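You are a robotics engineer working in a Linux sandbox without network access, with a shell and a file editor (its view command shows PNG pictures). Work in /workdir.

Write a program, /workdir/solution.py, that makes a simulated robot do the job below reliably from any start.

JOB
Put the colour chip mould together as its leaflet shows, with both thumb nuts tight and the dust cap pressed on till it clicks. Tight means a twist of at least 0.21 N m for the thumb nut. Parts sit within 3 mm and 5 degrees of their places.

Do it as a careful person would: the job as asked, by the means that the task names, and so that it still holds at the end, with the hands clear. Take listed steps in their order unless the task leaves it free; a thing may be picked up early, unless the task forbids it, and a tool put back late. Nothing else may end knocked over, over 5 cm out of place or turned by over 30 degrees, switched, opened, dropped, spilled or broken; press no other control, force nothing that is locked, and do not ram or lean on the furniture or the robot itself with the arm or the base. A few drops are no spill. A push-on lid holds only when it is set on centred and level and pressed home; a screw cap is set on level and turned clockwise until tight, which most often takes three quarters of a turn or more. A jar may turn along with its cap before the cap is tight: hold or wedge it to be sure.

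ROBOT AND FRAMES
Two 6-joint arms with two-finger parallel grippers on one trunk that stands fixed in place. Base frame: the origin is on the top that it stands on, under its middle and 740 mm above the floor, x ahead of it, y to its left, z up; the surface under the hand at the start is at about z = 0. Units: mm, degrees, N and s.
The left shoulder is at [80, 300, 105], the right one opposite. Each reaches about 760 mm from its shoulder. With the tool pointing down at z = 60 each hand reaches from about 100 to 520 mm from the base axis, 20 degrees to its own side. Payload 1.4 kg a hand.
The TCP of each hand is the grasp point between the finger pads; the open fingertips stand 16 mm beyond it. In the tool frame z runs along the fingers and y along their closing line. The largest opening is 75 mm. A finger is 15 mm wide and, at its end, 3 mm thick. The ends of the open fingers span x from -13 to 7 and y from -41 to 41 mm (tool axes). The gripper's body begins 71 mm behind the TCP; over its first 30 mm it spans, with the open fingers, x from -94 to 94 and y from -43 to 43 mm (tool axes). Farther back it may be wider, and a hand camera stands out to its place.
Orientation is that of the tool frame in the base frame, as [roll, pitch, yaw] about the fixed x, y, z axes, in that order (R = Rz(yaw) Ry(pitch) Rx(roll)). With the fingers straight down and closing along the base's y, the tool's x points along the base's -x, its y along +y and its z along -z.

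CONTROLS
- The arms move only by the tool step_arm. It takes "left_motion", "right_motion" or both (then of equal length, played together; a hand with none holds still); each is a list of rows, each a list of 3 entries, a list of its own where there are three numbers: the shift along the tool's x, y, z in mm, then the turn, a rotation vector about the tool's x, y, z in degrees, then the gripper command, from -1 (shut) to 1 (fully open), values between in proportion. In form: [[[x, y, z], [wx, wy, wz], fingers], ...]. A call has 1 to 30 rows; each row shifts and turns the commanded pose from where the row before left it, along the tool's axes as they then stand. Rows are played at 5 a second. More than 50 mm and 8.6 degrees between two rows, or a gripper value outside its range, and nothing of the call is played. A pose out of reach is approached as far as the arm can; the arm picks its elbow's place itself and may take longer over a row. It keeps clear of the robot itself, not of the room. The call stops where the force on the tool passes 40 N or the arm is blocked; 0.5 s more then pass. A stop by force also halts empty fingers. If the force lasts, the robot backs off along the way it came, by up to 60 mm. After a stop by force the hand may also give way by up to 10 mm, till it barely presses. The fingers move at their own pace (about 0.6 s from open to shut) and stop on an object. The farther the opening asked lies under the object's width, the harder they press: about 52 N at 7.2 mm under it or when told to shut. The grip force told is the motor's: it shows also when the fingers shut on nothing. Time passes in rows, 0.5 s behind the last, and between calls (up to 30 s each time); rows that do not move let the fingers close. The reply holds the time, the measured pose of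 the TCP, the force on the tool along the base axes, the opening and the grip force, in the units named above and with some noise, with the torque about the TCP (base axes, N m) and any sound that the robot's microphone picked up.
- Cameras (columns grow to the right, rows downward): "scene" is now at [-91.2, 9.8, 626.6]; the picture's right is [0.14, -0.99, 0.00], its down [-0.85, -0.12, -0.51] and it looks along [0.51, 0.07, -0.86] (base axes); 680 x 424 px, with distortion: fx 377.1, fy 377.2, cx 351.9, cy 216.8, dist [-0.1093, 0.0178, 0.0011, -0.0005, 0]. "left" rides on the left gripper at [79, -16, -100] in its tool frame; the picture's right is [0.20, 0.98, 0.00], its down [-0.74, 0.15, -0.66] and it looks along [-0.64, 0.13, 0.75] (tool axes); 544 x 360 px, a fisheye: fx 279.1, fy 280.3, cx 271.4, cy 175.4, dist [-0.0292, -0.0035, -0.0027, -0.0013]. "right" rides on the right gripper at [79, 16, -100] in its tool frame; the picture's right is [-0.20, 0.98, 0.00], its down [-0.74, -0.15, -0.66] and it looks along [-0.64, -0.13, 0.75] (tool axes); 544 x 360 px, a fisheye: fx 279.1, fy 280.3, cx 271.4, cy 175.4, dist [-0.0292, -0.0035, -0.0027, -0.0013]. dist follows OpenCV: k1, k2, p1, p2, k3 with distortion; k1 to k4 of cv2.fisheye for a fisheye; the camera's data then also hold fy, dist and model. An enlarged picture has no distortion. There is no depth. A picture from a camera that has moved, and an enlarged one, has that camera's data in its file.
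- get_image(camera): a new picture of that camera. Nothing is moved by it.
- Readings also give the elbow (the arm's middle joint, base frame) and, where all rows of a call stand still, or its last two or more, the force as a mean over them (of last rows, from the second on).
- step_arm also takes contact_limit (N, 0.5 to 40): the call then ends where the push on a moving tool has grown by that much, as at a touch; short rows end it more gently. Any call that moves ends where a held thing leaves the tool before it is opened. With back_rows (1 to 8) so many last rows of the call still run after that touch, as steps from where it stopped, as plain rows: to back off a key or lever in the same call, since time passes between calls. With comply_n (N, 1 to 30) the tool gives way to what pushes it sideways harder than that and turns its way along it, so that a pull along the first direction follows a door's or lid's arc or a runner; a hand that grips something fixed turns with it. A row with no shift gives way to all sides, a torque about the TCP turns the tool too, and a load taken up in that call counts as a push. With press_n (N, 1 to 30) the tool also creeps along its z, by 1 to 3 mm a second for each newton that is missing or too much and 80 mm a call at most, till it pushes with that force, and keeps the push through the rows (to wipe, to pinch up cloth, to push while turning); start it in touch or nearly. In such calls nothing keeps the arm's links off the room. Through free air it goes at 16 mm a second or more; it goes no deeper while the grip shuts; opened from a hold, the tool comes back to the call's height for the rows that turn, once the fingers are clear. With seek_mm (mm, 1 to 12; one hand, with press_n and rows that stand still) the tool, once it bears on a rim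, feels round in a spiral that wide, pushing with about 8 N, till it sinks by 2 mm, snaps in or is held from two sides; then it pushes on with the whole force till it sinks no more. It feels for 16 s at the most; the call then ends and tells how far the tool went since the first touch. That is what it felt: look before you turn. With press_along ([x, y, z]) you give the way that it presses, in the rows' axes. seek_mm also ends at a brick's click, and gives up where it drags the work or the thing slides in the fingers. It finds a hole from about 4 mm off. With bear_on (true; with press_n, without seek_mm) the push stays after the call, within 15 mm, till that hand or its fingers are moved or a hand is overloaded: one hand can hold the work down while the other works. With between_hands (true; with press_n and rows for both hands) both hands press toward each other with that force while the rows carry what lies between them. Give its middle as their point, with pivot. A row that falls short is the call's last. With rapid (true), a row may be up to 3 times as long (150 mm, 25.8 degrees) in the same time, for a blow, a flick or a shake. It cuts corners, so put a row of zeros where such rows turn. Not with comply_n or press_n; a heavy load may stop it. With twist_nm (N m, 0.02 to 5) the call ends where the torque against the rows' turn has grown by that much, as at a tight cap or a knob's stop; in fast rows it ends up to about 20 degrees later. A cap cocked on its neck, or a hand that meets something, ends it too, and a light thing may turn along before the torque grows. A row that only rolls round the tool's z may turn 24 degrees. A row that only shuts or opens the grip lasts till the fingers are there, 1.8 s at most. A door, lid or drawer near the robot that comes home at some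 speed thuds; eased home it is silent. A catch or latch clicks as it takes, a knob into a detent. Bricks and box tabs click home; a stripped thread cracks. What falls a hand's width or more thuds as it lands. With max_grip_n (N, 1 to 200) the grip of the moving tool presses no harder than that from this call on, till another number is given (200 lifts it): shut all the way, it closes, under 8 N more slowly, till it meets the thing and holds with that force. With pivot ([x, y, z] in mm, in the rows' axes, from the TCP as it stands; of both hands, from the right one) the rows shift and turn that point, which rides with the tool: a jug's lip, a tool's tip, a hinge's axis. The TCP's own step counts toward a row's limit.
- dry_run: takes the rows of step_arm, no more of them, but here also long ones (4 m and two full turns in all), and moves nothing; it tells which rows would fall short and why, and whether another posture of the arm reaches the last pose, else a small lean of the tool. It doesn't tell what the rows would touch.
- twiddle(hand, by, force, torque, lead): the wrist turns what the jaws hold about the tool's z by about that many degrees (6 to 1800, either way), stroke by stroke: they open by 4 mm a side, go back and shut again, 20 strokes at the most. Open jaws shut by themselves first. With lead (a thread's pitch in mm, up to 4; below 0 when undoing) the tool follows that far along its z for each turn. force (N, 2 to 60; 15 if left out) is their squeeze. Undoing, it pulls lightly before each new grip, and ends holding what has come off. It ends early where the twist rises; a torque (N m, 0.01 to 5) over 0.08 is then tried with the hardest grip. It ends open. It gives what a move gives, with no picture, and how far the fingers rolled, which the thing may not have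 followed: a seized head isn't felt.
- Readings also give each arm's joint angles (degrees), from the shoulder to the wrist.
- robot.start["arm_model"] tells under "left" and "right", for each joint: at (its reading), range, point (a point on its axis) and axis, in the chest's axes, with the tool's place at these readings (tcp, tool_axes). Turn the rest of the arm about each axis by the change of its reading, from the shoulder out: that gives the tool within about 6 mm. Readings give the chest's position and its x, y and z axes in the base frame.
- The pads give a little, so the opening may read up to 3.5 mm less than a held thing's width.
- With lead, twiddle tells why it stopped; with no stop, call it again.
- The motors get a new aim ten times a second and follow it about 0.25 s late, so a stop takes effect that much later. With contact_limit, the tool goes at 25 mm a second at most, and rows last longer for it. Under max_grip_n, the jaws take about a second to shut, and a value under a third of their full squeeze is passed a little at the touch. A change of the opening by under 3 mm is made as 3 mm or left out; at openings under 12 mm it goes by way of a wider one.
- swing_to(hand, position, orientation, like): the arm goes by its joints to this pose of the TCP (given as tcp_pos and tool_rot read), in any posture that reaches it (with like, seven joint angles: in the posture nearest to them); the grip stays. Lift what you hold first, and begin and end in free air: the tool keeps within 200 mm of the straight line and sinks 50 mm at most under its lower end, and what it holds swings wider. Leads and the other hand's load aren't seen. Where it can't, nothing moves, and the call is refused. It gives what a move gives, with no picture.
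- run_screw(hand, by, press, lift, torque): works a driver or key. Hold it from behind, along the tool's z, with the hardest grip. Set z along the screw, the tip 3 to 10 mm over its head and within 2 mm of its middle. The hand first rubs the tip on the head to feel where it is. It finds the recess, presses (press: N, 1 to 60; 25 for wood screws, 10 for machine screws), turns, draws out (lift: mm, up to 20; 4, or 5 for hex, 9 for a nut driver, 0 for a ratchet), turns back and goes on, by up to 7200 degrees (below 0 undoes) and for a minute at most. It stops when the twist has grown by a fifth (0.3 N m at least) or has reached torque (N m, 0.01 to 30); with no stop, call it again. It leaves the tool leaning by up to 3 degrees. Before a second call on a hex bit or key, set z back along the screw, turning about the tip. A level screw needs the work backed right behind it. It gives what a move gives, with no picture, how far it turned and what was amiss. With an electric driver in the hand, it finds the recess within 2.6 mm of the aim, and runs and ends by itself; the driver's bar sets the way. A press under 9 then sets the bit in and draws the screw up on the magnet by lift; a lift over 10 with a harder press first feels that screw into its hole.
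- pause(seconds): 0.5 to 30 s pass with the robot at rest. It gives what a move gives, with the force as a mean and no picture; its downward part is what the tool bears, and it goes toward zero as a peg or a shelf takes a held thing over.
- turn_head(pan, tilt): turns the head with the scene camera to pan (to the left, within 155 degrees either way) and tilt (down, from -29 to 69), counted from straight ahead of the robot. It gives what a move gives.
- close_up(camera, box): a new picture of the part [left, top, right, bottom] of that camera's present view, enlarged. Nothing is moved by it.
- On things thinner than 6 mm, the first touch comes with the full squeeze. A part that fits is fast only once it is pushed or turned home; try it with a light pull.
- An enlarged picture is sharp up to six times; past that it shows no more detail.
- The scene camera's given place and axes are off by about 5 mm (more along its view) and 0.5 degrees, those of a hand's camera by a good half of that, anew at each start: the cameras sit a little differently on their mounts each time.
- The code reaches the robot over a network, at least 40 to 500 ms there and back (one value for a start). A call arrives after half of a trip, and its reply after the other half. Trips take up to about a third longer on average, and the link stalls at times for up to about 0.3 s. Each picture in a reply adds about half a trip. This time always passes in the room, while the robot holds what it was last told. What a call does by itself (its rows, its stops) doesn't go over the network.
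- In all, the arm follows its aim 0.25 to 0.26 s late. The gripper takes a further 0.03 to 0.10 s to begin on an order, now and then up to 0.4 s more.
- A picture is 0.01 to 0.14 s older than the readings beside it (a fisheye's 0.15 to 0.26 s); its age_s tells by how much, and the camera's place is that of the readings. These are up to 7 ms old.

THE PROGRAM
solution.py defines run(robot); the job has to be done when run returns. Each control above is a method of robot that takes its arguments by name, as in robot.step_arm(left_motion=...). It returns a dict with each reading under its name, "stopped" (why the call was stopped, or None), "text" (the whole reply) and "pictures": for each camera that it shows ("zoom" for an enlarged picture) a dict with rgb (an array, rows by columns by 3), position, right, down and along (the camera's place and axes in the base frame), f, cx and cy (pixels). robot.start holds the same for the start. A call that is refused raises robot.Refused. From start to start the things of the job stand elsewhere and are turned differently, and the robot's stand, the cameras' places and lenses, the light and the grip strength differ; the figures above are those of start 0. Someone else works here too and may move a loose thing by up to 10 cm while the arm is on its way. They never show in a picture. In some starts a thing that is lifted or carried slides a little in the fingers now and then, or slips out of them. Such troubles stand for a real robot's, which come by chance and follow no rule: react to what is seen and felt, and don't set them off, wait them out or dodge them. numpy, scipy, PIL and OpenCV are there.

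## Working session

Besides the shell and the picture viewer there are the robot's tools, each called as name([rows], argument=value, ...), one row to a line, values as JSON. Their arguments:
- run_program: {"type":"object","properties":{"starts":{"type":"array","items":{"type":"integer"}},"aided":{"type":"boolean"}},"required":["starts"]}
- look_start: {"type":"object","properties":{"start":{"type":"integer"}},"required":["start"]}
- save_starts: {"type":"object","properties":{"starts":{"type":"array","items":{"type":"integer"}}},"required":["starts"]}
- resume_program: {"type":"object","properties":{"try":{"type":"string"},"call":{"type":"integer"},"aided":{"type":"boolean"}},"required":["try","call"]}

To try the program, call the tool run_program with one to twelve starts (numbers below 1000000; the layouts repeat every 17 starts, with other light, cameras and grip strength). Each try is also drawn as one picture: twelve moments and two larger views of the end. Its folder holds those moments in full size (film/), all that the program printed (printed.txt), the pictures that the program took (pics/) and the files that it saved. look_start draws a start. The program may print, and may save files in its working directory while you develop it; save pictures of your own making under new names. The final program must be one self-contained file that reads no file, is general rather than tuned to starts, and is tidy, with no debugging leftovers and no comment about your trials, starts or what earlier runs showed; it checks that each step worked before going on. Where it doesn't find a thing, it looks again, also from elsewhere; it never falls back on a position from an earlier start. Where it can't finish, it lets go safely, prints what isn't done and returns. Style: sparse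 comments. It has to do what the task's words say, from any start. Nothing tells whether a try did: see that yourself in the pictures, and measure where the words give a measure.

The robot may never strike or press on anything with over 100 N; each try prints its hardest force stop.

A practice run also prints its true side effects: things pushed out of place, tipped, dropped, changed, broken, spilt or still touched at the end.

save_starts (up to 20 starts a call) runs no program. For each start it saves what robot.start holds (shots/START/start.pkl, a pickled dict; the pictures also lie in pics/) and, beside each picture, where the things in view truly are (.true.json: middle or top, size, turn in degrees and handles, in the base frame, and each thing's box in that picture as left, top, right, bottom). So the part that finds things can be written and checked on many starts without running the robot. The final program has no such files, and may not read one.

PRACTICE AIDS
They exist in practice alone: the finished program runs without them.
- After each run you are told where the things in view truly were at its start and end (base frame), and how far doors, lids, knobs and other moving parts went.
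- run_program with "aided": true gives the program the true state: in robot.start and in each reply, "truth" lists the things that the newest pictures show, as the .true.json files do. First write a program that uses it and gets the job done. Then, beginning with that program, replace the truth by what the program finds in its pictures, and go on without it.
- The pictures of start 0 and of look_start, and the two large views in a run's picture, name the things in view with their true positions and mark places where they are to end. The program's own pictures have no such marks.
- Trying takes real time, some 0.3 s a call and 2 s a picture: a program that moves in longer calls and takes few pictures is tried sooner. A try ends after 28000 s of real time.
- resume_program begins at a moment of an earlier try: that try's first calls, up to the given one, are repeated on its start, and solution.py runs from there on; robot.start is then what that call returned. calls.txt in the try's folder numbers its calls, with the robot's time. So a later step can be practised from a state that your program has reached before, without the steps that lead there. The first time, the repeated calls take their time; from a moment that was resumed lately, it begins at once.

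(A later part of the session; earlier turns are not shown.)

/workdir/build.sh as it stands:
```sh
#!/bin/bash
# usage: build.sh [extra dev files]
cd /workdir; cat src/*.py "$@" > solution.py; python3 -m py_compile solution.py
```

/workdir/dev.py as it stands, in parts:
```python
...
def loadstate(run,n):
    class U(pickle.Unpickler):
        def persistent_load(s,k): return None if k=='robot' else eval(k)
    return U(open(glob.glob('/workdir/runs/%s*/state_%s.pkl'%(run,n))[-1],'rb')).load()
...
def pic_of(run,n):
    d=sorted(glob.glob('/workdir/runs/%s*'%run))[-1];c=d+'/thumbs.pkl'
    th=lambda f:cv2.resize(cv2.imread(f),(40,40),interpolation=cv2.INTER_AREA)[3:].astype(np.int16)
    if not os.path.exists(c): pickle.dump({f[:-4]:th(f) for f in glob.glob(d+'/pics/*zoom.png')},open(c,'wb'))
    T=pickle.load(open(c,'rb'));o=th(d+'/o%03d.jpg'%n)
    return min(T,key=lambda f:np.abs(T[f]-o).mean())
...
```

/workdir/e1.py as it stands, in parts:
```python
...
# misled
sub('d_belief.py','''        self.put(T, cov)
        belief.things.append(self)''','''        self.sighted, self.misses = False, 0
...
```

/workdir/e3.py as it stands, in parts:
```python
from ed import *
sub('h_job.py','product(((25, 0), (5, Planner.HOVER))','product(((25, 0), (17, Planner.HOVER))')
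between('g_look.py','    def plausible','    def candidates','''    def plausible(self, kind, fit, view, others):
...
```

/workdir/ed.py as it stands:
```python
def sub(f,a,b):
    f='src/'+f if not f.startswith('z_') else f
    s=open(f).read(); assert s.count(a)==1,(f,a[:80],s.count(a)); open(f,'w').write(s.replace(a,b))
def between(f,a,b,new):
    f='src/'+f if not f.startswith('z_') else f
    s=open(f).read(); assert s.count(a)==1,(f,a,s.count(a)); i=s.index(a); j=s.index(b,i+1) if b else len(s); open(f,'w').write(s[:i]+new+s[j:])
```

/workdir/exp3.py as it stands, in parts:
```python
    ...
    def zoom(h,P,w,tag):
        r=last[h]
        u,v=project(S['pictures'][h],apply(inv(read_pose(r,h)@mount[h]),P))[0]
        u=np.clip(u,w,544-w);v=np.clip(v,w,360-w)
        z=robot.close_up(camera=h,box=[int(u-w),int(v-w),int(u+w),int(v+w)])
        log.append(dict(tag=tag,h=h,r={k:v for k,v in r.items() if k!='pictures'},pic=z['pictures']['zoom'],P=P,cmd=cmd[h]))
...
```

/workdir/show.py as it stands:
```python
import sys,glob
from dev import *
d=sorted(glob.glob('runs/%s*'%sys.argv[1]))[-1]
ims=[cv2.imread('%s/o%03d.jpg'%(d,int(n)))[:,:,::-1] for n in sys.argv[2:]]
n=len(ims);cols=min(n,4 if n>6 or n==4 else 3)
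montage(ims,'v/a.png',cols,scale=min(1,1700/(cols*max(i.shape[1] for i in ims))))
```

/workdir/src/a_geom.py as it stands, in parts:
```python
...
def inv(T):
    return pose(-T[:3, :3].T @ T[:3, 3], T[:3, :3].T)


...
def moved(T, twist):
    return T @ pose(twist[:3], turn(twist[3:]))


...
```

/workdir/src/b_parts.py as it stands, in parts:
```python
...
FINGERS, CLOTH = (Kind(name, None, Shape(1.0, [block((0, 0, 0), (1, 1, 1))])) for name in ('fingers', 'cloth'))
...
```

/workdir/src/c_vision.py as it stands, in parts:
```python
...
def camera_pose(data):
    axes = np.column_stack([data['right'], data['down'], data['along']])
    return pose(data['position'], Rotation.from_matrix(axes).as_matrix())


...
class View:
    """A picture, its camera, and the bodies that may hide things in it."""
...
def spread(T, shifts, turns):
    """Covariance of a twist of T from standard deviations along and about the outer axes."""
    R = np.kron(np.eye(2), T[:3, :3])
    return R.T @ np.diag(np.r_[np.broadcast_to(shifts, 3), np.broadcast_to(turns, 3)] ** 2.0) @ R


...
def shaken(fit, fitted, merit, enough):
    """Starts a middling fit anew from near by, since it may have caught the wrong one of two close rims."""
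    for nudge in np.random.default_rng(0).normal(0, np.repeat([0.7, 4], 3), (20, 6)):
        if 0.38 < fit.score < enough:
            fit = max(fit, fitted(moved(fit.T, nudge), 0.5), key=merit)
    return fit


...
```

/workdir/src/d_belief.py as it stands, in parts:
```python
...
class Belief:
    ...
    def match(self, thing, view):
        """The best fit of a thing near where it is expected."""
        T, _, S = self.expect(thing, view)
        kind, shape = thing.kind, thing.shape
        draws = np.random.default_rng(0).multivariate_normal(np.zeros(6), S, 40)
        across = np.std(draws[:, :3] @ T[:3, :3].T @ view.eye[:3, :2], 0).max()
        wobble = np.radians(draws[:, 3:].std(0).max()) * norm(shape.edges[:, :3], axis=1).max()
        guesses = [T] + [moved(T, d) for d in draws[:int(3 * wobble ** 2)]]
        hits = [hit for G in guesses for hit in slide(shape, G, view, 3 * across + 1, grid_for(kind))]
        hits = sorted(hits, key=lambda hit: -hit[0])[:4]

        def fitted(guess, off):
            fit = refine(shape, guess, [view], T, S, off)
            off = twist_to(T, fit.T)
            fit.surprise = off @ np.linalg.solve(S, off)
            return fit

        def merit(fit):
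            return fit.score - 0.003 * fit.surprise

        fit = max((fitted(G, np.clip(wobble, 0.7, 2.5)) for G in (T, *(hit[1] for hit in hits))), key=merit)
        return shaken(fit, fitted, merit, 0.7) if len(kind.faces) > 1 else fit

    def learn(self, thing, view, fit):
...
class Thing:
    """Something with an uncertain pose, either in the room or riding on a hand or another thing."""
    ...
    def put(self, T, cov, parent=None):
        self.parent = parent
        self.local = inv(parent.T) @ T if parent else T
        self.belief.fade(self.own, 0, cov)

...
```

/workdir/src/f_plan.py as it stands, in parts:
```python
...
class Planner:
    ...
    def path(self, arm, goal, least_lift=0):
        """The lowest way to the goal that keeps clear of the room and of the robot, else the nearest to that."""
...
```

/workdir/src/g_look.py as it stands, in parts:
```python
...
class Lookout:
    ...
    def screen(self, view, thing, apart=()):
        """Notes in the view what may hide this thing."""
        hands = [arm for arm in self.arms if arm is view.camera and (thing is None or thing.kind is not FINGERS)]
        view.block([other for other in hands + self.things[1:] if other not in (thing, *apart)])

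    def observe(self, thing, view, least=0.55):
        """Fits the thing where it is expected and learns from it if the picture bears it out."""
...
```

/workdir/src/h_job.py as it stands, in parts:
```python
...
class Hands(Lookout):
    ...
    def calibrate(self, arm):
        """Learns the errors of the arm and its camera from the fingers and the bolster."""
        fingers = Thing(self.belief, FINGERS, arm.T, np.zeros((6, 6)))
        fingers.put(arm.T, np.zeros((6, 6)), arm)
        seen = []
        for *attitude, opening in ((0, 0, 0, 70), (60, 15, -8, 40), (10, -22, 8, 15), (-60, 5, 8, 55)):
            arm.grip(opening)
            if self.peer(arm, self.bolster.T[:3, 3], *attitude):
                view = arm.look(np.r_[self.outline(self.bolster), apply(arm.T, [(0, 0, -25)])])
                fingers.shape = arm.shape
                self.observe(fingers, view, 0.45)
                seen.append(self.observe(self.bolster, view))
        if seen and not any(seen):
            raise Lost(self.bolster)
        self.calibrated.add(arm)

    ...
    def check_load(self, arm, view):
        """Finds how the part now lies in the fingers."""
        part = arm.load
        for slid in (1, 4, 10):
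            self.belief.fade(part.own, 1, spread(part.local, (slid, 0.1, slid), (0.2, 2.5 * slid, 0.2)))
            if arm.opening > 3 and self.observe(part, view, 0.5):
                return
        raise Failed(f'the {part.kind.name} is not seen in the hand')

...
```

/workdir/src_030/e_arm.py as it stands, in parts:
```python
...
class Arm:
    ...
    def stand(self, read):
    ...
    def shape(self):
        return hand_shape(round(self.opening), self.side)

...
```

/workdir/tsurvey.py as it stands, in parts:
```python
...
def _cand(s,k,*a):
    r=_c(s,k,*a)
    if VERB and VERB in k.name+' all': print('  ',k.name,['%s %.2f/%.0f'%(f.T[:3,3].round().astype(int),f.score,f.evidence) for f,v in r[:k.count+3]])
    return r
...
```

```bash
cd /workdir; for s in 125 142 122 131 134 128; do echo == $s; grep -E "SURVEY|TROUBLE|NOT SEATED|TIGHT|PRESS|END" runs/035_start$s/log.txt | cut -c1-190 | sed 's/; the commanded pose is now the measured one//'; done
```

```text
== 125
  299 SURVEY missing ['thumb nut'] off [ 0.9 -1.4  0.1]
  997 TROUBLE the thumb nut is not where it was call 405 in ['install', 'take']
 1021 TROUBLE the thumb nut is not where it was call 414 in ['install', 'approach', 'inspect']
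 1030 TROUBLE the thumb nut is not where it was call 419 in ['install', 'approach', 'inspect']
 1923 TIGHT right 100 turned 2283 [0.11, 0.08, 0.13, 0.13, 0.24, 0.21, 0.19, 0.25, 0.11, 0.24, 0.3, 0.37, 0.39, 0.44]
 1977 TROUBLE the right arm was stopped: stopped in row 4 (right hand): the held thing left the tool call 740 in ['screw_down', 'work', 'tighten',
 1993 TIGHT right 100 turned 2182 [0.28, 0.38, 0.41, 0.27, 0.09, -0.01, 0.03, 0.01, -0.01, -0.04, -0.02, 0.0, 0.11, 0.42]
 2014 TIGHT right 100 turned 2297 [-0.04, -0.02, 0.0, 0.11, 0.42, 0.01, -0.03, 0.0, -0.03, 0.02, 0.02, 0.01, 0.25, 0.42]
 2258 PRESS True [ 0.4 -0.2 17.7]
 2258 END None cpu 214 clock 447.1 calls 886
== 142
  313 SURVEY missing ['thumb nut'] off [ 3.9 -2.2  0. ]
  432 NOT SEATED runner block [  -0.9   -1.1   -3.7    2.     5.2 -179. ] clock 179.2 call 118
 2057 TIGHT right 100 turned 2210 [-0.04, 0.04, -0.02, -0.06, -0.02, -0.02, -0.02, 0.02, 0.05, 0.1, 0.15, 0.34, 0.38, 0.42]
 2132 TIGHT right 100 turned 2210 [0.16, 0.24, 0.29, 0.34, 0.35, 0.36, 0.35, 0.37, 0.37, 0.26, 0.19, 0.33, 0.41, 0.46]
 2154 TIGHT right 100 turned 2217 [0.26, 0.19, 0.33, 0.41, 0.46, 0.03, -0.03, -0.01, 0.0, -0.01, 0.02, 0.0, 0.02, 0.59]
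 2388 PRESS True [ 0.9 -0.1 17.9]
 2388 END None cpu 224 clock 651.3 calls 924
== 122
  331 SURVEY missing [] off [5.8 0.5 0.5]
 1637 TROUBLE the thumb nut is not where it was call 653 in ['install', 'approach', 'inspect']
 2945 TIGHT left 100 turned 2246 [0.06, 0.14, 0.16, 0.16, 0.2, 0.12, 0.2, 0.17, 0.22, 0.29, 0.34, 0.32, 0.36, 0.42]
 3027 TIGHT left 20 turned 2183 [-0.02, -0.01, 0.07, 0.29, 0.26, 0.11, 0.36, 0.02, -0.01, 0.06, -0.01, 0.01, 0.12, 0.33]
 3064 TIGHT left 80 turned 2274 [0.01, -0.04, 0.02, -0.03, -0.03, 0.03, -0.01, -0.02, -0.01, 0.13, 0.25, 0.12, 0.26, 0.47]
 3395 PRESS True [ 0.  -0.1 17.6]
 3395 END None cpu 315 clock 2208.9 calls 1336
== 131
  335 SURVEY missing [] off [10.8  2.9  0. ] FALSE guide pin [432.6  28.3  15.9]
  971 TROUBLE the guide pin is not where it was call 404 in ['install', 'approach', 'inspect']
 2147 TIGHT right 100 turned 2303 [0.16, 0.21, 0.27, 0.3, 0.35, 0.33, 0.36, 0.37, 0.32, 0.21, 0.2, 0.16, 0.37, 0.42]
 2194 TIGHT left 100 turned 2149 [0.03, 0.0, -0.05, -0.01, 0.0, 0.03, 0.01, -0.02, 0.15, 0.27, 0.36, 0.4, 0.4, 0.47]
 2229 TIGHT right 100 turned 2318 [0.03, -0.04, 0.01, -0.01, -0.04, -0.01, -0.03, -0.01, 0.0, -0.03, -0.08, 0.29, 0.4, 0.42]
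 2438 PRESS True [ 0.6  0.6 18.4]
 2438 END None cpu 270 clock 1488.2 calls 954
== 134
  275 SURVEY missing [] off [ 0.2 -1.8  0. ] FALSE guide pin [ 345.  -441.8    5.9]
  591 NOT SEATED cavity insert [-2.1  0.1 -2.1 -1.  -0.7  0.1] clock 329.0 call 211
  608 NOT SEATED cavity insert [-4.  -1.3  1.5 -0.   0.1  0.3] clock 348.8 call 219
  613 NOT SEATED cavity insert [-1.8  0.5  4.4  0.2 -1.3 -0.1] clock 353.8 call 222
  620 NOT SEATED cavity insert [-4.1  0.7 -0.5 -0.4  0.7  0.5] clock 362.3 call 226
 1098 TROUBLE the guide pin is not where it was call 474 in ['install', 'approach', 'inspect']
 2253 TIGHT right 100 turned 2330 [0.35, 0.38, 0.31, 0.0, -0.02, -0.02, -0.01, 0.0, 0.13, 0.38, 0.29, 0.34, 0.25, -0.03]
 2303 TROUBLE the right arm was stopped: stopped in row 4 (right hand): the held thing left the tool call 886 in ['screw_down', 'work', 'tighten',
 2342 TROUBLE the right arm was stopped: stopped in row 3 (right hand): the held thing left the tool call 903 in ['screw_down', 'work', 'tighten',
 2383 TROUBLE the right arm was stopped: stopped in row 3 (right hand): the held thing left the tool call 923 in ['screw_down', 'work', 'tighten',
 2402 TIGHT right 100 turned 2263 [0.37, 0.3, 0.07, 0.31, 0.05, 0.01, 0.01, -0.02, 0.03, -0.01, -0.02, -0.02, 0.28, 0.45]
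 2437 TIGHT right 100 turned 2364 [0.45, 0.01, -0.01, 0.0, -0.05, 0.02, 0.05, 0.05, 0.4, 0.33, 0.32, 0.16, 0.18, 0.55]
 2699 PRESS True [ 0.1 -0.5 17.7]
 2699 END None cpu 230 clock 835.3 calls 1111
== 128
  299 SURVEY missing [] off [11.8 -1.7  0.1]
  374 TROUBLE the runner block is not where it was call 90 in ['install', 'approach', 'inspect']
  911 TROUBLE the core pin is not where it was call 370 in ['install', 'take']
 1031 TROUBLE the core pin is not where it was call 431 in ['install', 'take']
 1050 TROUBLE the core pin is not where it was call 445 in ['install', 'take']
 1131 TROUBLE the core pin is not where it was call 492 in ['install', 'take']
 1428 TROUBLE the top plate is not seen in the hand call 684 in ['install', 'take', 'check_load']
 1479 TROUBLE the top plate is not seen in the hand call 715 in ['install', 'take', 'check_load']
 1533 TROUBLE the top plate is not seen in the hand call 750 in ['install', 'take', 'check_load']
 1582 TROUBLE the top plate is not seen in the hand call 783 in ['install', 'take', 'check_load']
 1633 TROUBLE the top plate is not seen in the hand call 817 in ['install', 'take', 'check_load']
 1687 TROUBLE the top plate is not seen in the hand call 853 in ['install', 'take', 'check_load']
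 1740 TROUBLE the top plate is not seen in the hand call 886 in ['install', 'take', 'check_load']
 1783 TROUBLE the top plate is not seen in the hand call 918 in ['install', 'take', 'check_load']
 1833 TROUBLE the top plate is not seen in the hand call 951 in ['install', 'take', 'check_load']
 1888 TROUBLE the top plate is not seen in the hand call 984 in ['install', 'take', 'check_load']
 1967 TROUBLE the top plate is not where it was call 1031 in ['install', 'approach']
 2040 END too many troubles cpu 239
```

```bash
cd /workdir; grep -n "REVIEW" runs/035_start128/log.txt; awk '/REVIEW/{f=1} f' runs/035_start128/log.txt | head -50 | cut -c1-200
```

```text
490: 1395 REVIEW [True, True, True, True, True, True, True]
 1395 REVIEW [True, True, True, True, True, True, True]
 1395 STATE setting in the top plate 662
 1395 plan top plate right cost 20.3 from [ 402.  -107.6   29. ] z [ -0.    0.7 -10. ] to [256.8 -87.5  57.3] z [  0.    0.7 -10. ] seat 0 [64, 64]
 1409   grip right 75 -> 74.8 0.0
 1411   o177 top plate score 0.87 seen 581 sur 3 d [ 0.3 -2.6 -2.8] [ 0.2  0.8 -0. ] at [ 402.3 -108.8   20.2] TRUE [ 390 -105   23] t0 y-90.0
 1411   o178 polish top plate 0.87 [ 402.3 -108.8   20.2] axis [ 0.2 -0.  10. ] TRUE [ 390 -105   23] t0 y-90.0
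 1412   o179 top plate score 0.87 seen 581 sur 4 d [ 0.4  1.6 -2.8] [ 0.2  0.6 -0. ] at [ 402.4 -108.8   20.2] TRUE [ 390 -105   23] t0 y-90.0
 1412 plan top plate right cost 18.5 from [ 403.  -110.4   28.5] z [ -0.    0.7 -10. ] to [256.6 -87.6  57.5] z [  0.    0.7 -10. ] seat 0 [64, 64]
 1413   grip right 64 -> 63.8 0.0
 1414   go [ 403.1 -110.4   63.5] miss [ 1.4 -0.4  2.2] [-0.  -0.2 -0.3] lag [0. 0. 0.]
 1416   go [ 403.1 -110.4   52.9] miss [ 1.1 -0.6  0.2] [-0.  -0.2 -0.3] lag [-1.   0.4 -1.6]
 1417   o180 top plate score 0.83 seen 539 sur 2 d [ 0.6 -1.2 -0.2] [-0.1  0.3 -0.2] at [ 403.5 -110.1   22.5] TRUE [ 390 -105   23] t0 y-90.0
 1419   go [ 403.8 -111.3   32.6] miss [-0.3 -0.1 -0.7] [-0.1 -0.3  0. ] lag [-1.4  1.8 -2.6]
 1420   go [ 403.8 -111.3   28.6] miss [ 0.2  0.  -0.1] [-0.  -0.5  0. ] lag [-1.4  1.8 -2.6]
 1423   grip right 0 -> 51.9 58.0
 1426   go [ 404.5 -111.5   73.4] miss [ 0.1  0.6 -2.2] [-0.8  1.  -0.1] lag [0.2 2.9 8. ]
 1428   o181 top plate score 0.79 seen 496 sur 62 d [-2.6 -1.2 -0.8] [0.3 0.6 0.1] at [ 403.3 -109.4   64.2] TRUE [ 390 -104   65] t1 y-90.0
 1428   o182 top plate score 0.79 seen 496 sur 56 d [-2.6 -1.2 -0.8] [0.3 0.6 0.1] at [ 403.3 -109.4   64.2] TRUE [ 390 -104   65] t1 y-90.0
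 1428   o183 top plate score 0.77 seen 496 sur 52 d [-2.6 -1.1 -0.9] [0.3 0.6 0.1] at [ 403.3 -109.3   64.1] TRUE [ 390 -104   65] t1 y-90.0
 1428 TROUBLE the top plate is not seen in the hand call 684 in ['install', 'take', 'check_load']
 1430   grip right 0 -> 51.9 57.7
 1438   go [ 404.5 -111.5   48.4] miss [-1.   0.8  0.6] [-0.   0.8 -0.3] lag [1.6 2.3 6.6]
 1451   grip right 61.9 -> 61.9 0.1
 1452 plan top plate right cost 24.8 from [ 403.  -107.7   29.2] z [-0.1  1.4 -9.9] to [256.6 -86.3  57.6] z [ 0.  -1.4 -9.9] seat 0 [64, 64]
 1461   grip right 75 -> 74.8 0.0
 1463   o184 top plate score 0.95 seen 653 sur 3 d [ 1.9  5.3 -1.4] [-2.3 -1.1 -0.2] at [ 404.8 -102.6   21.7] TRUE [ 388 -103   23] t0 y-90.0
 1464   o185 polish top plate 0.95 [ 404.8 -102.6   21.7] axis [-0.1  0.4 10. ] TRUE [ 388 -103   23] t0 y-90.0
 1464   o186 top plate score 0.94 seen 651 sur 18 d [-0.2 -0.5 -1.3] [-2.1 -0.2 -0. ] at [ 404.8 -102.6   21.7] TRUE [ 388 -103   23] t0 y-90.0
 1464 plan top plate right cost 24.6 from [ 405.  -101.3   29. ] z [ 0.   1.2 -9.9] to [256.5 -86.2  57.6] z [ 0.  -1.4 -9.9] seat 0 [64, 64]
 1466   grip right 64 -> 63.8 0.1
 1466   go [ 404.9 -101.2   64. ] miss [ 0.6 -1.5  1.3] [ 0.5 -0.3  0. ] lag [0. 0. 0.]
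 1467   go [ 404.9 -101.3   55.1] miss [ 0.8 -1.   1.1] [ 0.5 -0.2  0.1] lag [0. 0. 0.]
 1468   o187 top plate score 0.92 seen 614 sur 5 d [-0.7  1.7 -0.5] [-0.3 -0.1  0.2] at [404.3 -99.9  22.5] TRUE [ 388 -103   23] t0 y-90.0
 1470   go [404.5 -99.7  33. ] miss [-0.9 -0.1  0.6] [ 0.6 -0.1 -0.1] lag [-0.5  1.5 -1.9]
 1470   go [404.5 -99.7  29. ] miss [-0.7  0.4  0.4] [ 0.6 -0.1 -0.1] lag [-0.5  1.5 -1.9]
 1472   grip right 0 -> 51.9 58.1
 1477   go [403.2 -99.6  73.8] miss [-0.8 -0.9 -1.2] [-0.8  1.3 -0. ] lag [3.9 3.7 9.4]
 1478   o188 top plate score 0.88 seen 458 sur 77 d [ 2.8 -0.8 -0.5] [-0.3 -0.1  0.2] at [ 403.9 -100.5   66.4] TRUE [ 387 -104   67] t2 y-90.0
 1478   o189 top plate score 0.88 seen 459 sur 70 d [ 2.8 -0.8 -0.5] [-0.3 -0.1  0.2] at [ 403.9 -100.5   66.4] TRUE [ 387 -104   67] t2 y-90.0
 1479   o190 top plate score 0.88 seen 459 sur 64 d [ 2.8 -0.8 -0.5] [-0.3 -0.1  0.2] at [ 403.9 -100.5   66.4] TRUE [ 387 -104   67] t2 y-90.0
 1479 TROUBLE the top plate is not seen in the hand call 715 in ['install', 'take', 'check_load']
 1481   grip right 0 -> 51.9 57.6
 1489   go [403.4 -99.6  48.8] miss [-0.6  0.1  0.1] [-1.7  1.1 -0.2] lag [3.5 7.8 7.6]
 1504   grip right 61.9 -> 61.9 0.1
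 1505 plan top plate right cost 28.2 from [405.5 -99.3  29.2] z [  0.   1. -10.] to [256.5 -87.9  57.3] z [ 0.   1.4 -9.9] seat 0 [64, 64]
 1515   grip right 75 -> 74.8 0.0
 1516   o191 top plate score 0.88 seen 547 sur 5 d [-2.3 -7.5 -2.4] [2.9 1.  0.3] at [ 403.2 -105.2   20.9] TRUE [ 391 -101   23] t0 y-90.0
 1517   o192 polish top plate 0.88 [ 403.2 -105.2   20.9] axis [ 0.2 -0.1 10. ] TRUE [ 391 -101   23] t0 y-90.0
 1517   o193 top plate score 0.87 seen 547 sur 4 d [ 0.3  1.2 -2.1] [ 0.4  0.5 -0. ] at [ 403.2 -105.1   20.9] TRUE [ 391 -101   23] t0 y-90.0
 1517 plan top plate right cost 26.5 from [ 403.8 -106.8   28.6] z [ -0.    0.8 -10. ] to [256.4 -87.5  57.5] z [  0.    0.7 -10. ] seat 0 [64, 64]
```

```bash
cd /workdir; grep -E "fingers score|CAL" runs/035_start128/log.txt | cut -c1-160; grep -A1 -E "grip right 0 ->" runs/035_start128/log.txt | head -0; awk '/grip right 0 ->/{f=3} f&&/score/{print; f=0}' runs/035_start128/log.txt | cut -c1-160 | head -12; echo; for r in runs/03[0-5]_start*; do echo $r $(grep -E "fingers score" $r/log.txt | awk '{printf "%s/%s ",$5,$9}'); done
```

```text
  307   o17 fingers score 0.84 seen 192 sur 17 d [ 3.4 -2.8 -2.4] [ 1.2 -0.1  0.5] at [243.7 -17.8 139.4] 
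  312   o19 fingers score 0.85 seen 233 sur 9 d [-0.7  0.1  0.8] [ 0.2 -0.1  0.2] at [228.9 -24.8 155.6] 
  317   o21 fingers score 0.86 seen 112 sur 80 d [-1.4  1.2  0.4] [-0.2 -0.2  0.2] at [245.9 -18.6 121.9] 
  323   o23 fingers score 0.79 seen 186 sur 1 d [-0.  -0.1 -0.1] [-0.   0.   0.1] at [263.5 -25.7 154.8] 
  323 CAL left [-0.4 -0.1 -0.2 -1.9 -0.4  1.4 -0.1 -0.  -0.  -0.1  0.1  0.   0.   0.  -0.   0.6  0.4  0.6 -1.1 -1.6 -1.1  0.  -0.4  0.   0.9 -1.2 -4.4 -0.5 -0.9
  339   o25 fingers score 0.49 seen 240 sur 10 d [ 1.4 -3.3 -0.8] [-0.9  0.5 -0.1] at [ 242.3 -132.5  141.6] 
  344   o27 fingers score 0.50 seen 199 sur 31 d [-0.2  0.5 -1.1] [-0.3  0.   0. ] at [ 242.  -122.1  162.9] 
  349   o29 fingers score 0.53 seen 112 sur 25 d [ 0.2  0.7 -0.1] [-0.  -0.1 -0.2] at [ 228.5 -135.   126. ] 
  355   o31 fingers score 0.52 seen 240 sur 4 d [-0.2 -0.   0.2] [ 0.1  0.1 -0.1] at [ 210.6 -115.3  148.6] 
  355 CAL right [-0.2  1.8 -0.3 -1.4  1.1 -1.7 -0.  -0.   0.1  0.1 -0.1 -0.   0.   0.  -0.   0.3  0.5  0.6  6.5 -0.2 -1.9 -0.  -0.4 -0.   2.2 -1.1 -0.4 -1.   0.
  929   o99 core pin score 0.42 seen 62 sur 23 d [  5.  -15.6  -2.8] [ 2.7 -0.3 -0.3] at [463.7 -13.4  19.6] TRUE [451 -18  13] t90 y-159.0
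 1039   o112 core pin score 0.89 seen 94 sur 0 d [-0.2  0.  -1.1] [0.1 0.6 0.1] at [314.8 155.3  12. ] TRUE [302 156  13] t90 y-91.0
 1094   o116 core pin score 0.84 seen 102 sur 1 d [ 1.8  0.8 -2.8] [-0.  -0.5  0.1] at [314.5 156.3  10.1] TRUE [302 156  13] t90 y-91.0
 1151   o121 core pin score 0.88 seen 91 sur 2 d [-0.5 -0.2 -2.6] [ 0.  -1.5  0. ] at [313.7 155.6  10.3] TRUE [302 156  13] t90 y-91.0
 1252   o137 core pin score 0.66 seen 64 sur 37 d [ 0.   2.6 -3.4] [-2.6 -1.6 -0.1] at [256.   97.3  66.9] TRUE [244  99  71] t175 y66.0
 1428   o181 top plate score 0.79 seen 496 sur 62 d [-2.6 -1.2 -0.8] [0.3 0.6 0.1] at [ 403.3 -109.4   64.2] TRUE [ 390 -104   65] t1 y-90.0
 1463   o184 top plate score 0.95 seen 653 sur 3 d [ 1.9  5.3 -1.4] [-2.3 -1.1 -0.2] at [ 404.8 -102.6   21.7] TRUE [ 388 -103   23] t0 y-90.0
 1478   o188 top plate score 0.88 seen 458 sur 77 d [ 2.8 -0.8 -0.5] [-0.3 -0.1  0.2] at [ 403.9 -100.5   66.4] TRUE [ 387 -104   67] t2 y-90.0
 1516   o191 top plate score 0.88 seen 547 sur 5 d [-2.3 -7.5 -2.4] [2.9 1.  0.3] at [ 403.2 -105.2   20.9] TRUE [ 391 -101   23] t0 y-90.0
 1532   o195 top plate score 0.71 seen 501 sur 56 d [-2.4  1.2 -0.7] [ 0.2 -0.   0.1] at [ 404.  -103.9   64.5] TRUE [ 390 -100   65] t1 y-91.0
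 1565   o198 top plate score 0.95 seen 636 sur 5 d [ 1.4  8.4 -0.4] [-1.9 -1.3  0.1] at [407.  -98.4  22.5] TRUE [ 390 -100   23] t0 y-91.0
 1582   o202 top plate score 0.85 seen 458 sur 74 d [ 2.8 -0.7 -0.1] [-0.4  0.1  0.2] at [407.1 -97.   67. ] TRUE [ 391 -101   67] t2 y-91.0

runs/030_start69 0.85/12 0.84/10 0.85/75 0.81/2 0.87/9 0.81/12 0.83/80 0.88/2
runs/030_start70 0.90/13 0.85/7 0.85/72 0.82/3 0.81/10 0.83/11 0.79/74 0.87/3
runs/030_start71 0.73/12 0.88/67 0.84/7 0.82/6 0.71/6 0.78/66 0.88/5
runs/030_start74 0.83/12 0.82/9 0.86/86 0.75/2 0.53/7 0.54/41 0.68/51
runs/030_start75 0.86/10 0.86/9 0.81/88 0.82/1 0.91/7 0.85/11 0.83/85 0.90/1
runs/030_start77 0.86/13 0.85/8 0.86/81 0.81/1 0.58/6 0.52/18 0.68/23 0.55/8
runs/030_start78 0.57/7 0.52/9 0.64/15 0.50/7 0.88/14 0.81/10 0.83/63 0.88/2
runs/030_start80 0.85/13 0.86/8 0.88/81 0.84/2 0.89/13 0.84/12 0.84/78 0.88/2
runs/031_start101 0.80/13 0.83/6 0.87/59 0.78/3 0.90/13 0.83/13 0.84/80 0.89/1
runs/031_start86 0.86/8 0.85/11 0.83/86 0.84/2 0.69/10 0.84/14 0.82/79 0.89/2
runs/031_start87 0.91/7 0.85/10 0.85/74 0.85/2 0.81/10 0.83/10 0.73/83 0.90/1
runs/031_start88 0.90/7 0.91/11 0.85/78 0.87/1 0.84/6 0.77/7 0.78/67 0.88/4
runs/031_start91
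runs/031_start92 0.85/9 0.83/12 0.85/82 0.78/1 0.91/14 0.85/11 0.84/87 0.90/2
runs/031_start95 0.88/9 0.85/9 0.84/82 0.80/2 0.66/11 0.78/40 0.74/49 0.85/19
runs/031_start97 0.85/4 0.85/16 0.81/78 0.84/1 0.89/15 0.83/7 0.83/69 0.86/3
runs/032_start92
runs/033_start92
runs/034_start104 0.54/6 0.57/14 0.75/33 0.59/14 0.52/16 0.48/27 0.59/23 0.52/3
runs/034_start108 0.85/12 0.82/9 0.83/67 0.81/2 0.91/8 0.83/11 0.86/76 0.88/0
runs/034_start109 0.88/7 0.85/7 0.85/81 0.82/2 0.89/15 0.83/13 0.83/77 0.89/2
runs/034_start112 0.62/11 0.63/23 0.46/48 0.53/6 0.54/15 0.48/33 0.54/28 0.54/3
runs/035_start122 0.43/5 0.90/14 0.90/34 0.85/29 0.83/7 0.76/54 0.88/4
runs/035_start125 0.86/9 0.84/9 0.80/83 0.85/2 0.86/11 0.79/17 0.82/72 0.91/2
runs/035_start128 0.84/17 0.85/9 0.86/80 0.79/1 0.49/10 0.50/31 0.53/25 0.52/4
runs/035_start131 0.88/8 0.87/12 0.82/93 0.83/1 0.58/6 0.60/23 0.74/43 0.61/6
runs/035_start134 0.85/11 0.85/8 0.82/70 0.85/1 0.88/8 0.84/10 0.84/80 0.88/1
runs/035_start142 0.55/8 0.79/34 0.80/42 0.75/11 0.88/8 0.83/10 0.85/69 0.93/1
```

```bash
cd /workdir; python3 show.py 035_start128 17 19 21 23 25 27 29 31
```

```text
(no output)
```

View /workdir/v/a.png

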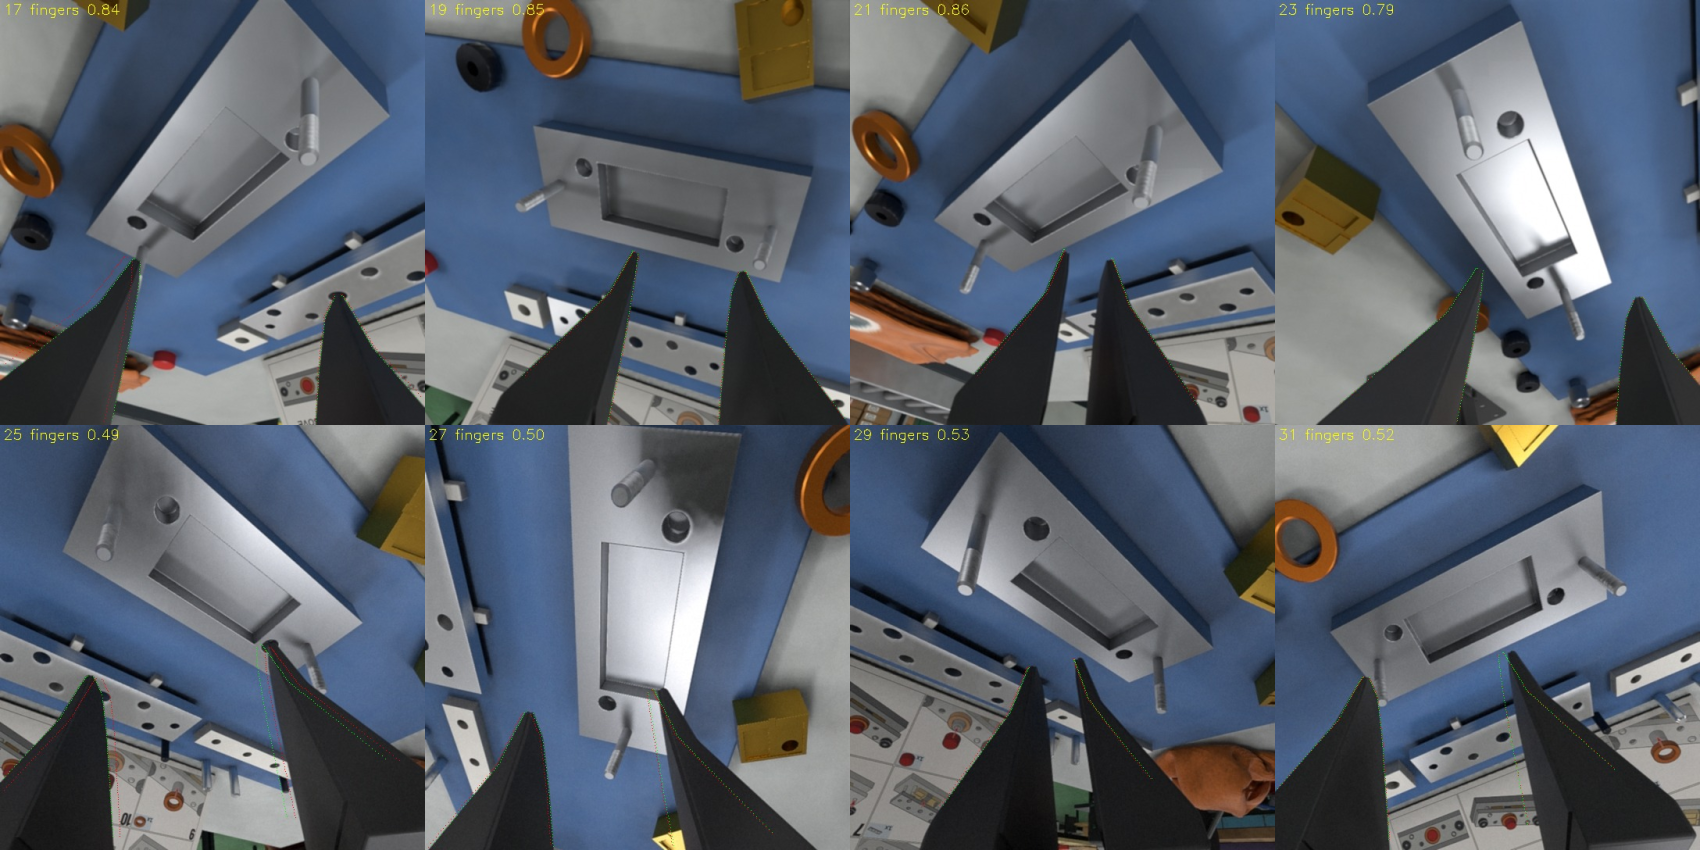

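```bash
cd /workdir; cat > t21.py <<'EOF'
from dev import *
rows=[]
for d in sorted(glob.glob('runs/02[89]_start*')+glob.glob('runs/03[0145]_start*')):
    L=open(d+'/log.txt').read()
    sc=[float(x) for x in re.findall(r'fingers score ([\d.]+)',L)]
    st=sorted(int(re.findall(r'state_(\d+)',f)[0]) for f in glob.glob(d+'/state_*'))
    if len(st)<3 or len(sc)!=8: continue
    for n,tag in ((st[2],'cal'),(st[-1],'end')):
        J=loadstate(os.path.basename(d),n)
        for i,a in enumerate(J.arms):
            rows.append((a.name,tag,min(sc[4*i:4*i+4])>.7,J.belief.x[a.mount],np.sqrt(np.diag(J.belief.P))[a.mount],d))
for name in('left','right'):
  for tag in('cal','end'):
    for good in (True,False):
        A=np.array([r[3] for r in rows if r[:3]==(name,tag,good)]);S=np.array([r[4] for r in rows if r[:3]==(name,tag,good)])
        print(name,tag,good,len(A),'mean',A.mean(0),'sd',A.std(0),'claimed',S.mean(0))
EOF
python3 t21.py
```

```text
left cal True 26 mean [ 1.28 -0.58 -0.21 -0.43 -0.54 -0.22] sd [1.57 1.82 2.65 0.19 0.19 0.14] claimed [0.26 0.22 0.3  0.1  0.11 0.09]
left cal False 4 mean [-0.34  0.16  0.52 -0.62  0.01 -0.13] sd [2.2  1.33 2.88 0.13 0.31 0.25] claimed [0.28 0.22 0.31 0.1  0.12 0.1 ]
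left end True 26 mean [ 0.81 -0.17 -0.47 -0.23 -0.36 -0.14] sd [1.63 1.84 2.68 0.22 0.24 0.16] claimed [0.22 0.16 0.25 0.07 0.09 0.08]
left end False 4 mean [-0.47  0.81  0.24 -0.3  -0.   -0.18] sd [2.3  0.96 3.53 0.16 0.27 0.2 ] claimed [0.23 0.16 0.25 0.07 0.09 0.08]
right cal True 22 mean [-1.96 -1.34  0.2  -0.46  0.65  0.22] sd [1.62 1.5  2.41 0.17 0.17 0.14] claimed [0.26 0.22 0.3  0.1  0.11 0.09]
right cal False 8 mean [ 0.11 -0.82  1.65 -0.84  0.08  0.23] sd [1.68 1.42 2.34 0.33 0.27 0.13] claimed [0.27 0.21 0.31 0.1  0.11 0.1 ]
right end True 22 mean [-1.4  -1.24 -0.18 -0.4   0.43  0.11] sd [1.89 1.5  2.53 0.19 0.21 0.13] claimed [0.22 0.16 0.26 0.07 0.09 0.09]
right end False 8 mean [ 0.19 -0.4   2.1  -0.62  0.    0.16] sd [1.75 1.7  1.83 0.3  0.23 0.14] claimed [0.23 0.16 0.26 0.07 0.1  0.09]
```

```bash
cd /workdir; cat > t22.py <<'EOF'
from dev import *
import time
def calib(run):
    d='runs/'+run;L=open(d+'/log.txt').read()
    ns=[int(x) for x in re.findall(r'o(\d+) fingers score',L)]
    if len(ns)!=8: return
    st=sorted(int(re.findall(r'state_(\d+)',f)[0]) for f in glob.glob(d+'/state_*'))
    P=[f[:-4] for f in sorted(glob.glob(d+'/pics/*zoom.png')) if st[0]<int(os.path.basename(f).split('_')[0])<=st[2]+1]
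    P=[p for p in map(load,P) if p['rgb'].shape[0]==p['rgb'].shape[1]][:8]
    J=loadstate(run,st[0]);out=[];t=time.time()
    for i,arm in enumerate(J.arms):
        fingers=Thing(J.belief,FINGERS,arm.T,np.zeros((6,6)));fingers.put(arm.T,np.zeros((6,6)),arm)
        for p,o in zip(P[4*i:4*i+4],(70,40,15,55)):
            arm.opening=o;arm.stand(camera_pose(p)@inv(arm.seat));v=View(p,arm);fingers.shape=arm.shape
            J.screen(v,fingers);fit=J.belief.match(fingers,v);out.append('%.2f/%.0f'%(fit.score,fit.surprise))
            if fit.score>LEAST and fit.surprise<40: J.belief.learn(fingers,v,fit)
            J.observe(J.bolster,v)
    print(run,*out,'%.0fs'%(time.time()-t),flush=True)
LEAST=.65
for r in sys.argv[1:]: calib(r)
EOF
cat > e6.py <<'EOF'
from ed import *
sub('d_belief.py','''        return shaken(fit, fitted, merit, 0.7) if len(kind.faces) > 1 else fit
''','''        for draw in draws * 0.8 if kind is FINGERS else ():   # one finger may fit while the other doesn't
            fit = fit if fit.score > 0.78 else max(fit, fitted(moved(T, draw), 2.5), key=merit)
        return shaken(fit, fitted, merit, 0.7) if len(kind.faces) > 1 else fit
''')
EOF
python3 e6.py; (python3 t22.py 035_start128 035_start131 035_start142 034_start104 031_start86 > v/o1.txt 2>&1 &) ; python3 t22.py 034_start112 030_start77 030_start78 031_start95 035_start125; sleep 8; cat v/o1.txt
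```

```text
034_start112 0.91/19 0.87/7 0.85/77 0.83/1 0.87/21 2s
030_start77 0.86/13 0.85/8 0.86/81 0.81/1 0.89/14 2s
030_start78 0.88/14 0.85/12 0.83/85 0.82/3 0.88/14 2s
031_start95 0.88/9 0.85/9 0.84/82 0.80/2 0.88/13 2s
035_start125 0.86/9 0.84/9 0.80/83 0.85/2 0.86/11 0.79/17 2s
035_start128 0.84/17 0.85/9 0.86/80 0.79/1 0.85/16 0.83/19 2s
035_start131 0.88/8 0.87/12 0.82/93 0.83/1 0.88/13 0.82/14 2s
035_start142 0.82/12 0.85/9 0.84/71 0.76/3 0.88/8 0.83/10 3s
034_start104 0.84/13 0.82/14 0.83/84 0.82/5 0.80/13 0.80/12 2s
031_start86 0.86/8 0.85/11 0.83/86 0.84/2 0.89/12 2s
```

```bash
cd /workdir; cat > e7.py <<'EOF'
from ed import *
sub('h_job.py','self.observe(fingers, view, 0.45)','self.observe(fingers, view, 0.65)')
sub('h_job.py','''spread(part.local, (slid, 0.1, slid), (0.2, 2.5 * slid, 0.2)))''','''slid ** 2 * spread(part.local, (1, 0.1, 1), (0.15, 2.5, 0.15)))''')
EOF
python3 e7.py; awk '$1>=555 && $1<=680' runs/035_start134/log.txt | cut -c1-190
```

```text
  560   go [ 246.2 -110.    66.5] miss [ 1.  -0.   1.1] [1.  0.1 0.2] lag [ 2.  -3.5  6. ]
  565   go [ 246.2 -106.1   64.5] miss [ 0.8 -1.2 -3.5] [1.3 0.2 0.3] lag [ 0.2 -1.1 11.1]
  570   go [ 246.2 -106.1   63. ] miss [ 0.2 -0.2 -0.8] [1.3 0.2 0.3] lag [-0.1 -0.7 12.3]
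  570   height 13.5 off [-0.6  0.2] F [0.1, -0.6, -3.2]
  574   height 9.9 off [-0.5  0.5] F [0.5, -0.9, -2.7]
  577   height 5.4 off [-1.5  0.6] F [1.6, -0.7, -2.7]
  581   height 1.0 off [-1.7  0.3] F [0.2, -0.3, -1.1]
  584   height 1.0 off [-1.7  0.3] F [0.2, 0.3, -0.9]
  588   grip left 54 -> 53.8 0.1
  591   o61 bolster score 0.91 seen 480 sur 5 d [-0.5 -1.8  0.4] [-0.1  0.1 -0. ] at [246.1 -86.8  30.5] TRUE [245 -85  42] t0 y-90.0
  591   o62 cavity insert score 0.90 seen 201 sur 18 d [-0.1  3.9 -0.8] [-0.7  1.   0.1] at [ 245.8 -110.4   30.3] TRUE [ 245 -109   31] t0 y-90.0
  591 NOT SEATED cavity insert [-2.1  0.1 -2.1 -1.  -0.7  0.1] clock 329.0 call 211
  607   o63 bolster score 0.87 seen 779 sur 2 d [1.3 1.1 0.3] [ 0.2 -0.2  0.1] at [247.4 -84.3  30.4] TRUE [245 -85  42] t0 y-90.0
  608   o64 cavity insert score 0.88 seen 268 sur 35 d [-0.3  4.9  0.5] [0.1 0.1 0.3] at [ 245.9 -108.9   31.6] TRUE [ 245 -109   31] t0 y-90.0
  608 NOT SEATED cavity insert [-4.  -1.3  1.5 -0.   0.1  0.3] clock 348.8 call 219
  612   o65 bolster score 0.86 seen 677 sur 22 d [-3.6 -1.4 -0.9] [-0.4  0.5  0.1] at [243.2 -86.5  29.2] TRUE [245 -85  42] t0 y-90.0
  613   o66 cavity insert score 0.72 seen 281 sur 17 d [0.5 2.5 3.9] [-1.4 -0.2 -0.1] at [ 246.  -111.8   35. ] TRUE [ 245 -109   31] t0 y-90.0
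  613 NOT SEATED cavity insert [-1.8  0.5  4.4  0.2 -1.3 -0.1] clock 353.8 call 222
  620   o67 bolster score 0.90 seen 680 sur 30 d [ 4.7 -2.9 -0.6] [-0.2 -0.6 -0.4] at [250.4 -88.6  29.5] TRUE [245 -85  42] t0 y-90.0
  620   o68 cavity insert score 0.84 seen 252 sur 32 d [-0.   4.7  0.2] [0.7 0.4 0.6] at [ 246.1 -110.6   31.4] TRUE [ 245 -109   31] t0 y-90.0
  620 NOT SEATED cavity insert [-4.1  0.7 -0.5 -0.4  0.7  0.5] clock 362.3 call 226
  621 plan cavity insert right cost 22.4 from [ 246.8 -114.7   48.8] z [-0.1  1.4 -9.9] to [ 245.9 -118.6   49.4] z [ 0.   1.3 -9.9] seat 1 [54, 54]
  629 plan cavity insert right cost 47.8 from [149.3 188.3  26.2] z [-1.3  5.4 -8.3] to [240.4  88.6  28.3] z [ 3.   5.3 -7.9] seat None [48, 48]
  644 plan cavity insert right cost 47.8 from [149.3 188.3  26.2] z [-1.3  5.4 -8.3] to [240.4  88.6  28.3] z [ 3.   5.3 -7.9] seat None [48, 48]
  651   grip right 67.0 -> 66.6 0.0
  653   o69 cavity insert score 0.89 seen 276 sur 1 d [-2.   2.7  2.2] [-1.5  0.3 -0.1] at [ 244.7 -108.4   32.8] TRUE [ 245 -109   31] t0 y-90.0
  654   o70 polish cavity insert 0.89 [ 244.7 -108.4   32.8] axis [ 0.1  0.1 10. ] TRUE [ 245 -109   31] t0 y-90.0
  654   o71 cavity insert score 0.89 seen 274 sur 2 d [ 0.1  0.1 -0.1] [-0.6  0.4 -0.1] at [ 244.7 -108.3   32.7] TRUE [ 245 -109   31] t0 y-90.0
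  655 plan cavity insert right cost 20.6 from [ 245.2 -111.1   51.5] z [-0.   1.2 -9.9] to [ 245.9 -118.6   49.3] z [ 0.   1.3 -9.9] seat 1 [54, 54]
  657   grip right 54 -> 53.4 0.0
  657   go [ 245.4 -111.1   86.5] miss [-1.1 -0.7  1.7] [0.3 0.3 0.2] lag [0. 0. 0.]
  658   go [ 245.3 -111.1   69.2] miss [-0.8 -0.5  0.8] [0.3 0.4 0.1] lag [0. 0. 0.]
  659   o72 cavity insert score 0.81 seen 280 sur 2 d [ 0.  -0.7 -0.2] [-0.3  0.3  0.2] at [ 245.2 -108.6   33.1] TRUE [ 245 -109   31] t0 y-90.0
  661   go [ 245.7 -111.4   55.7] miss [-0.4  0.5  0.8] [0.3 0.2 0.2] lag [ 0.5 -0.2 -1.3]
  662   go [ 245.7 -111.4   51.7] miss [-0.5 -0.3  0.5] [0.2 0.3 0.3] lag [ 0.5 -0.2 -1.3]
  665   grip right 0 -> 41.9 50.1
  670   go [ 247.3 -111.1   97.1] miss [ 0.7  0.3 -2.3] [-0.7  0.7  0.1] lag [1.5 1.1 4.4]
  671   o73 cavity insert score 0.88 seen 287 sur 2 d [ 0.2  0.  -1.5] [ 0.   0.  -0.4] at [ 246.  -107.1   74.7] TRUE [ 245 -107   74] t1 y-90.0
  671   held [-0.3 -0.1 20.1] axis [ -7.6  -0.  -56.8]
  676   o74 cavity insert score 0.89 seen 290 sur 1 d [ 0.1  0.4 -0.6] [0.2 0.  0.2] at [ 243.2 -117.2   94.6] TRUE [ 242 -117   94] t1 y-90.0
  676   held [-0.4 -0.2 20.5] axis [ -7.4  -0.1 -56.8]
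  676   o75 bolster score 0.88 seen 704 sur 5 d [0.1 1.8 1. ] [ 0.4  0.1 -0.1] at [246.2 -84.9  31.2] TRUE [245 -85  42] t0 y-90.0
```

```bash
cd /workdir; ./build.sh z_debug.py; cp -r src src_035
```

```text
(no output)
```

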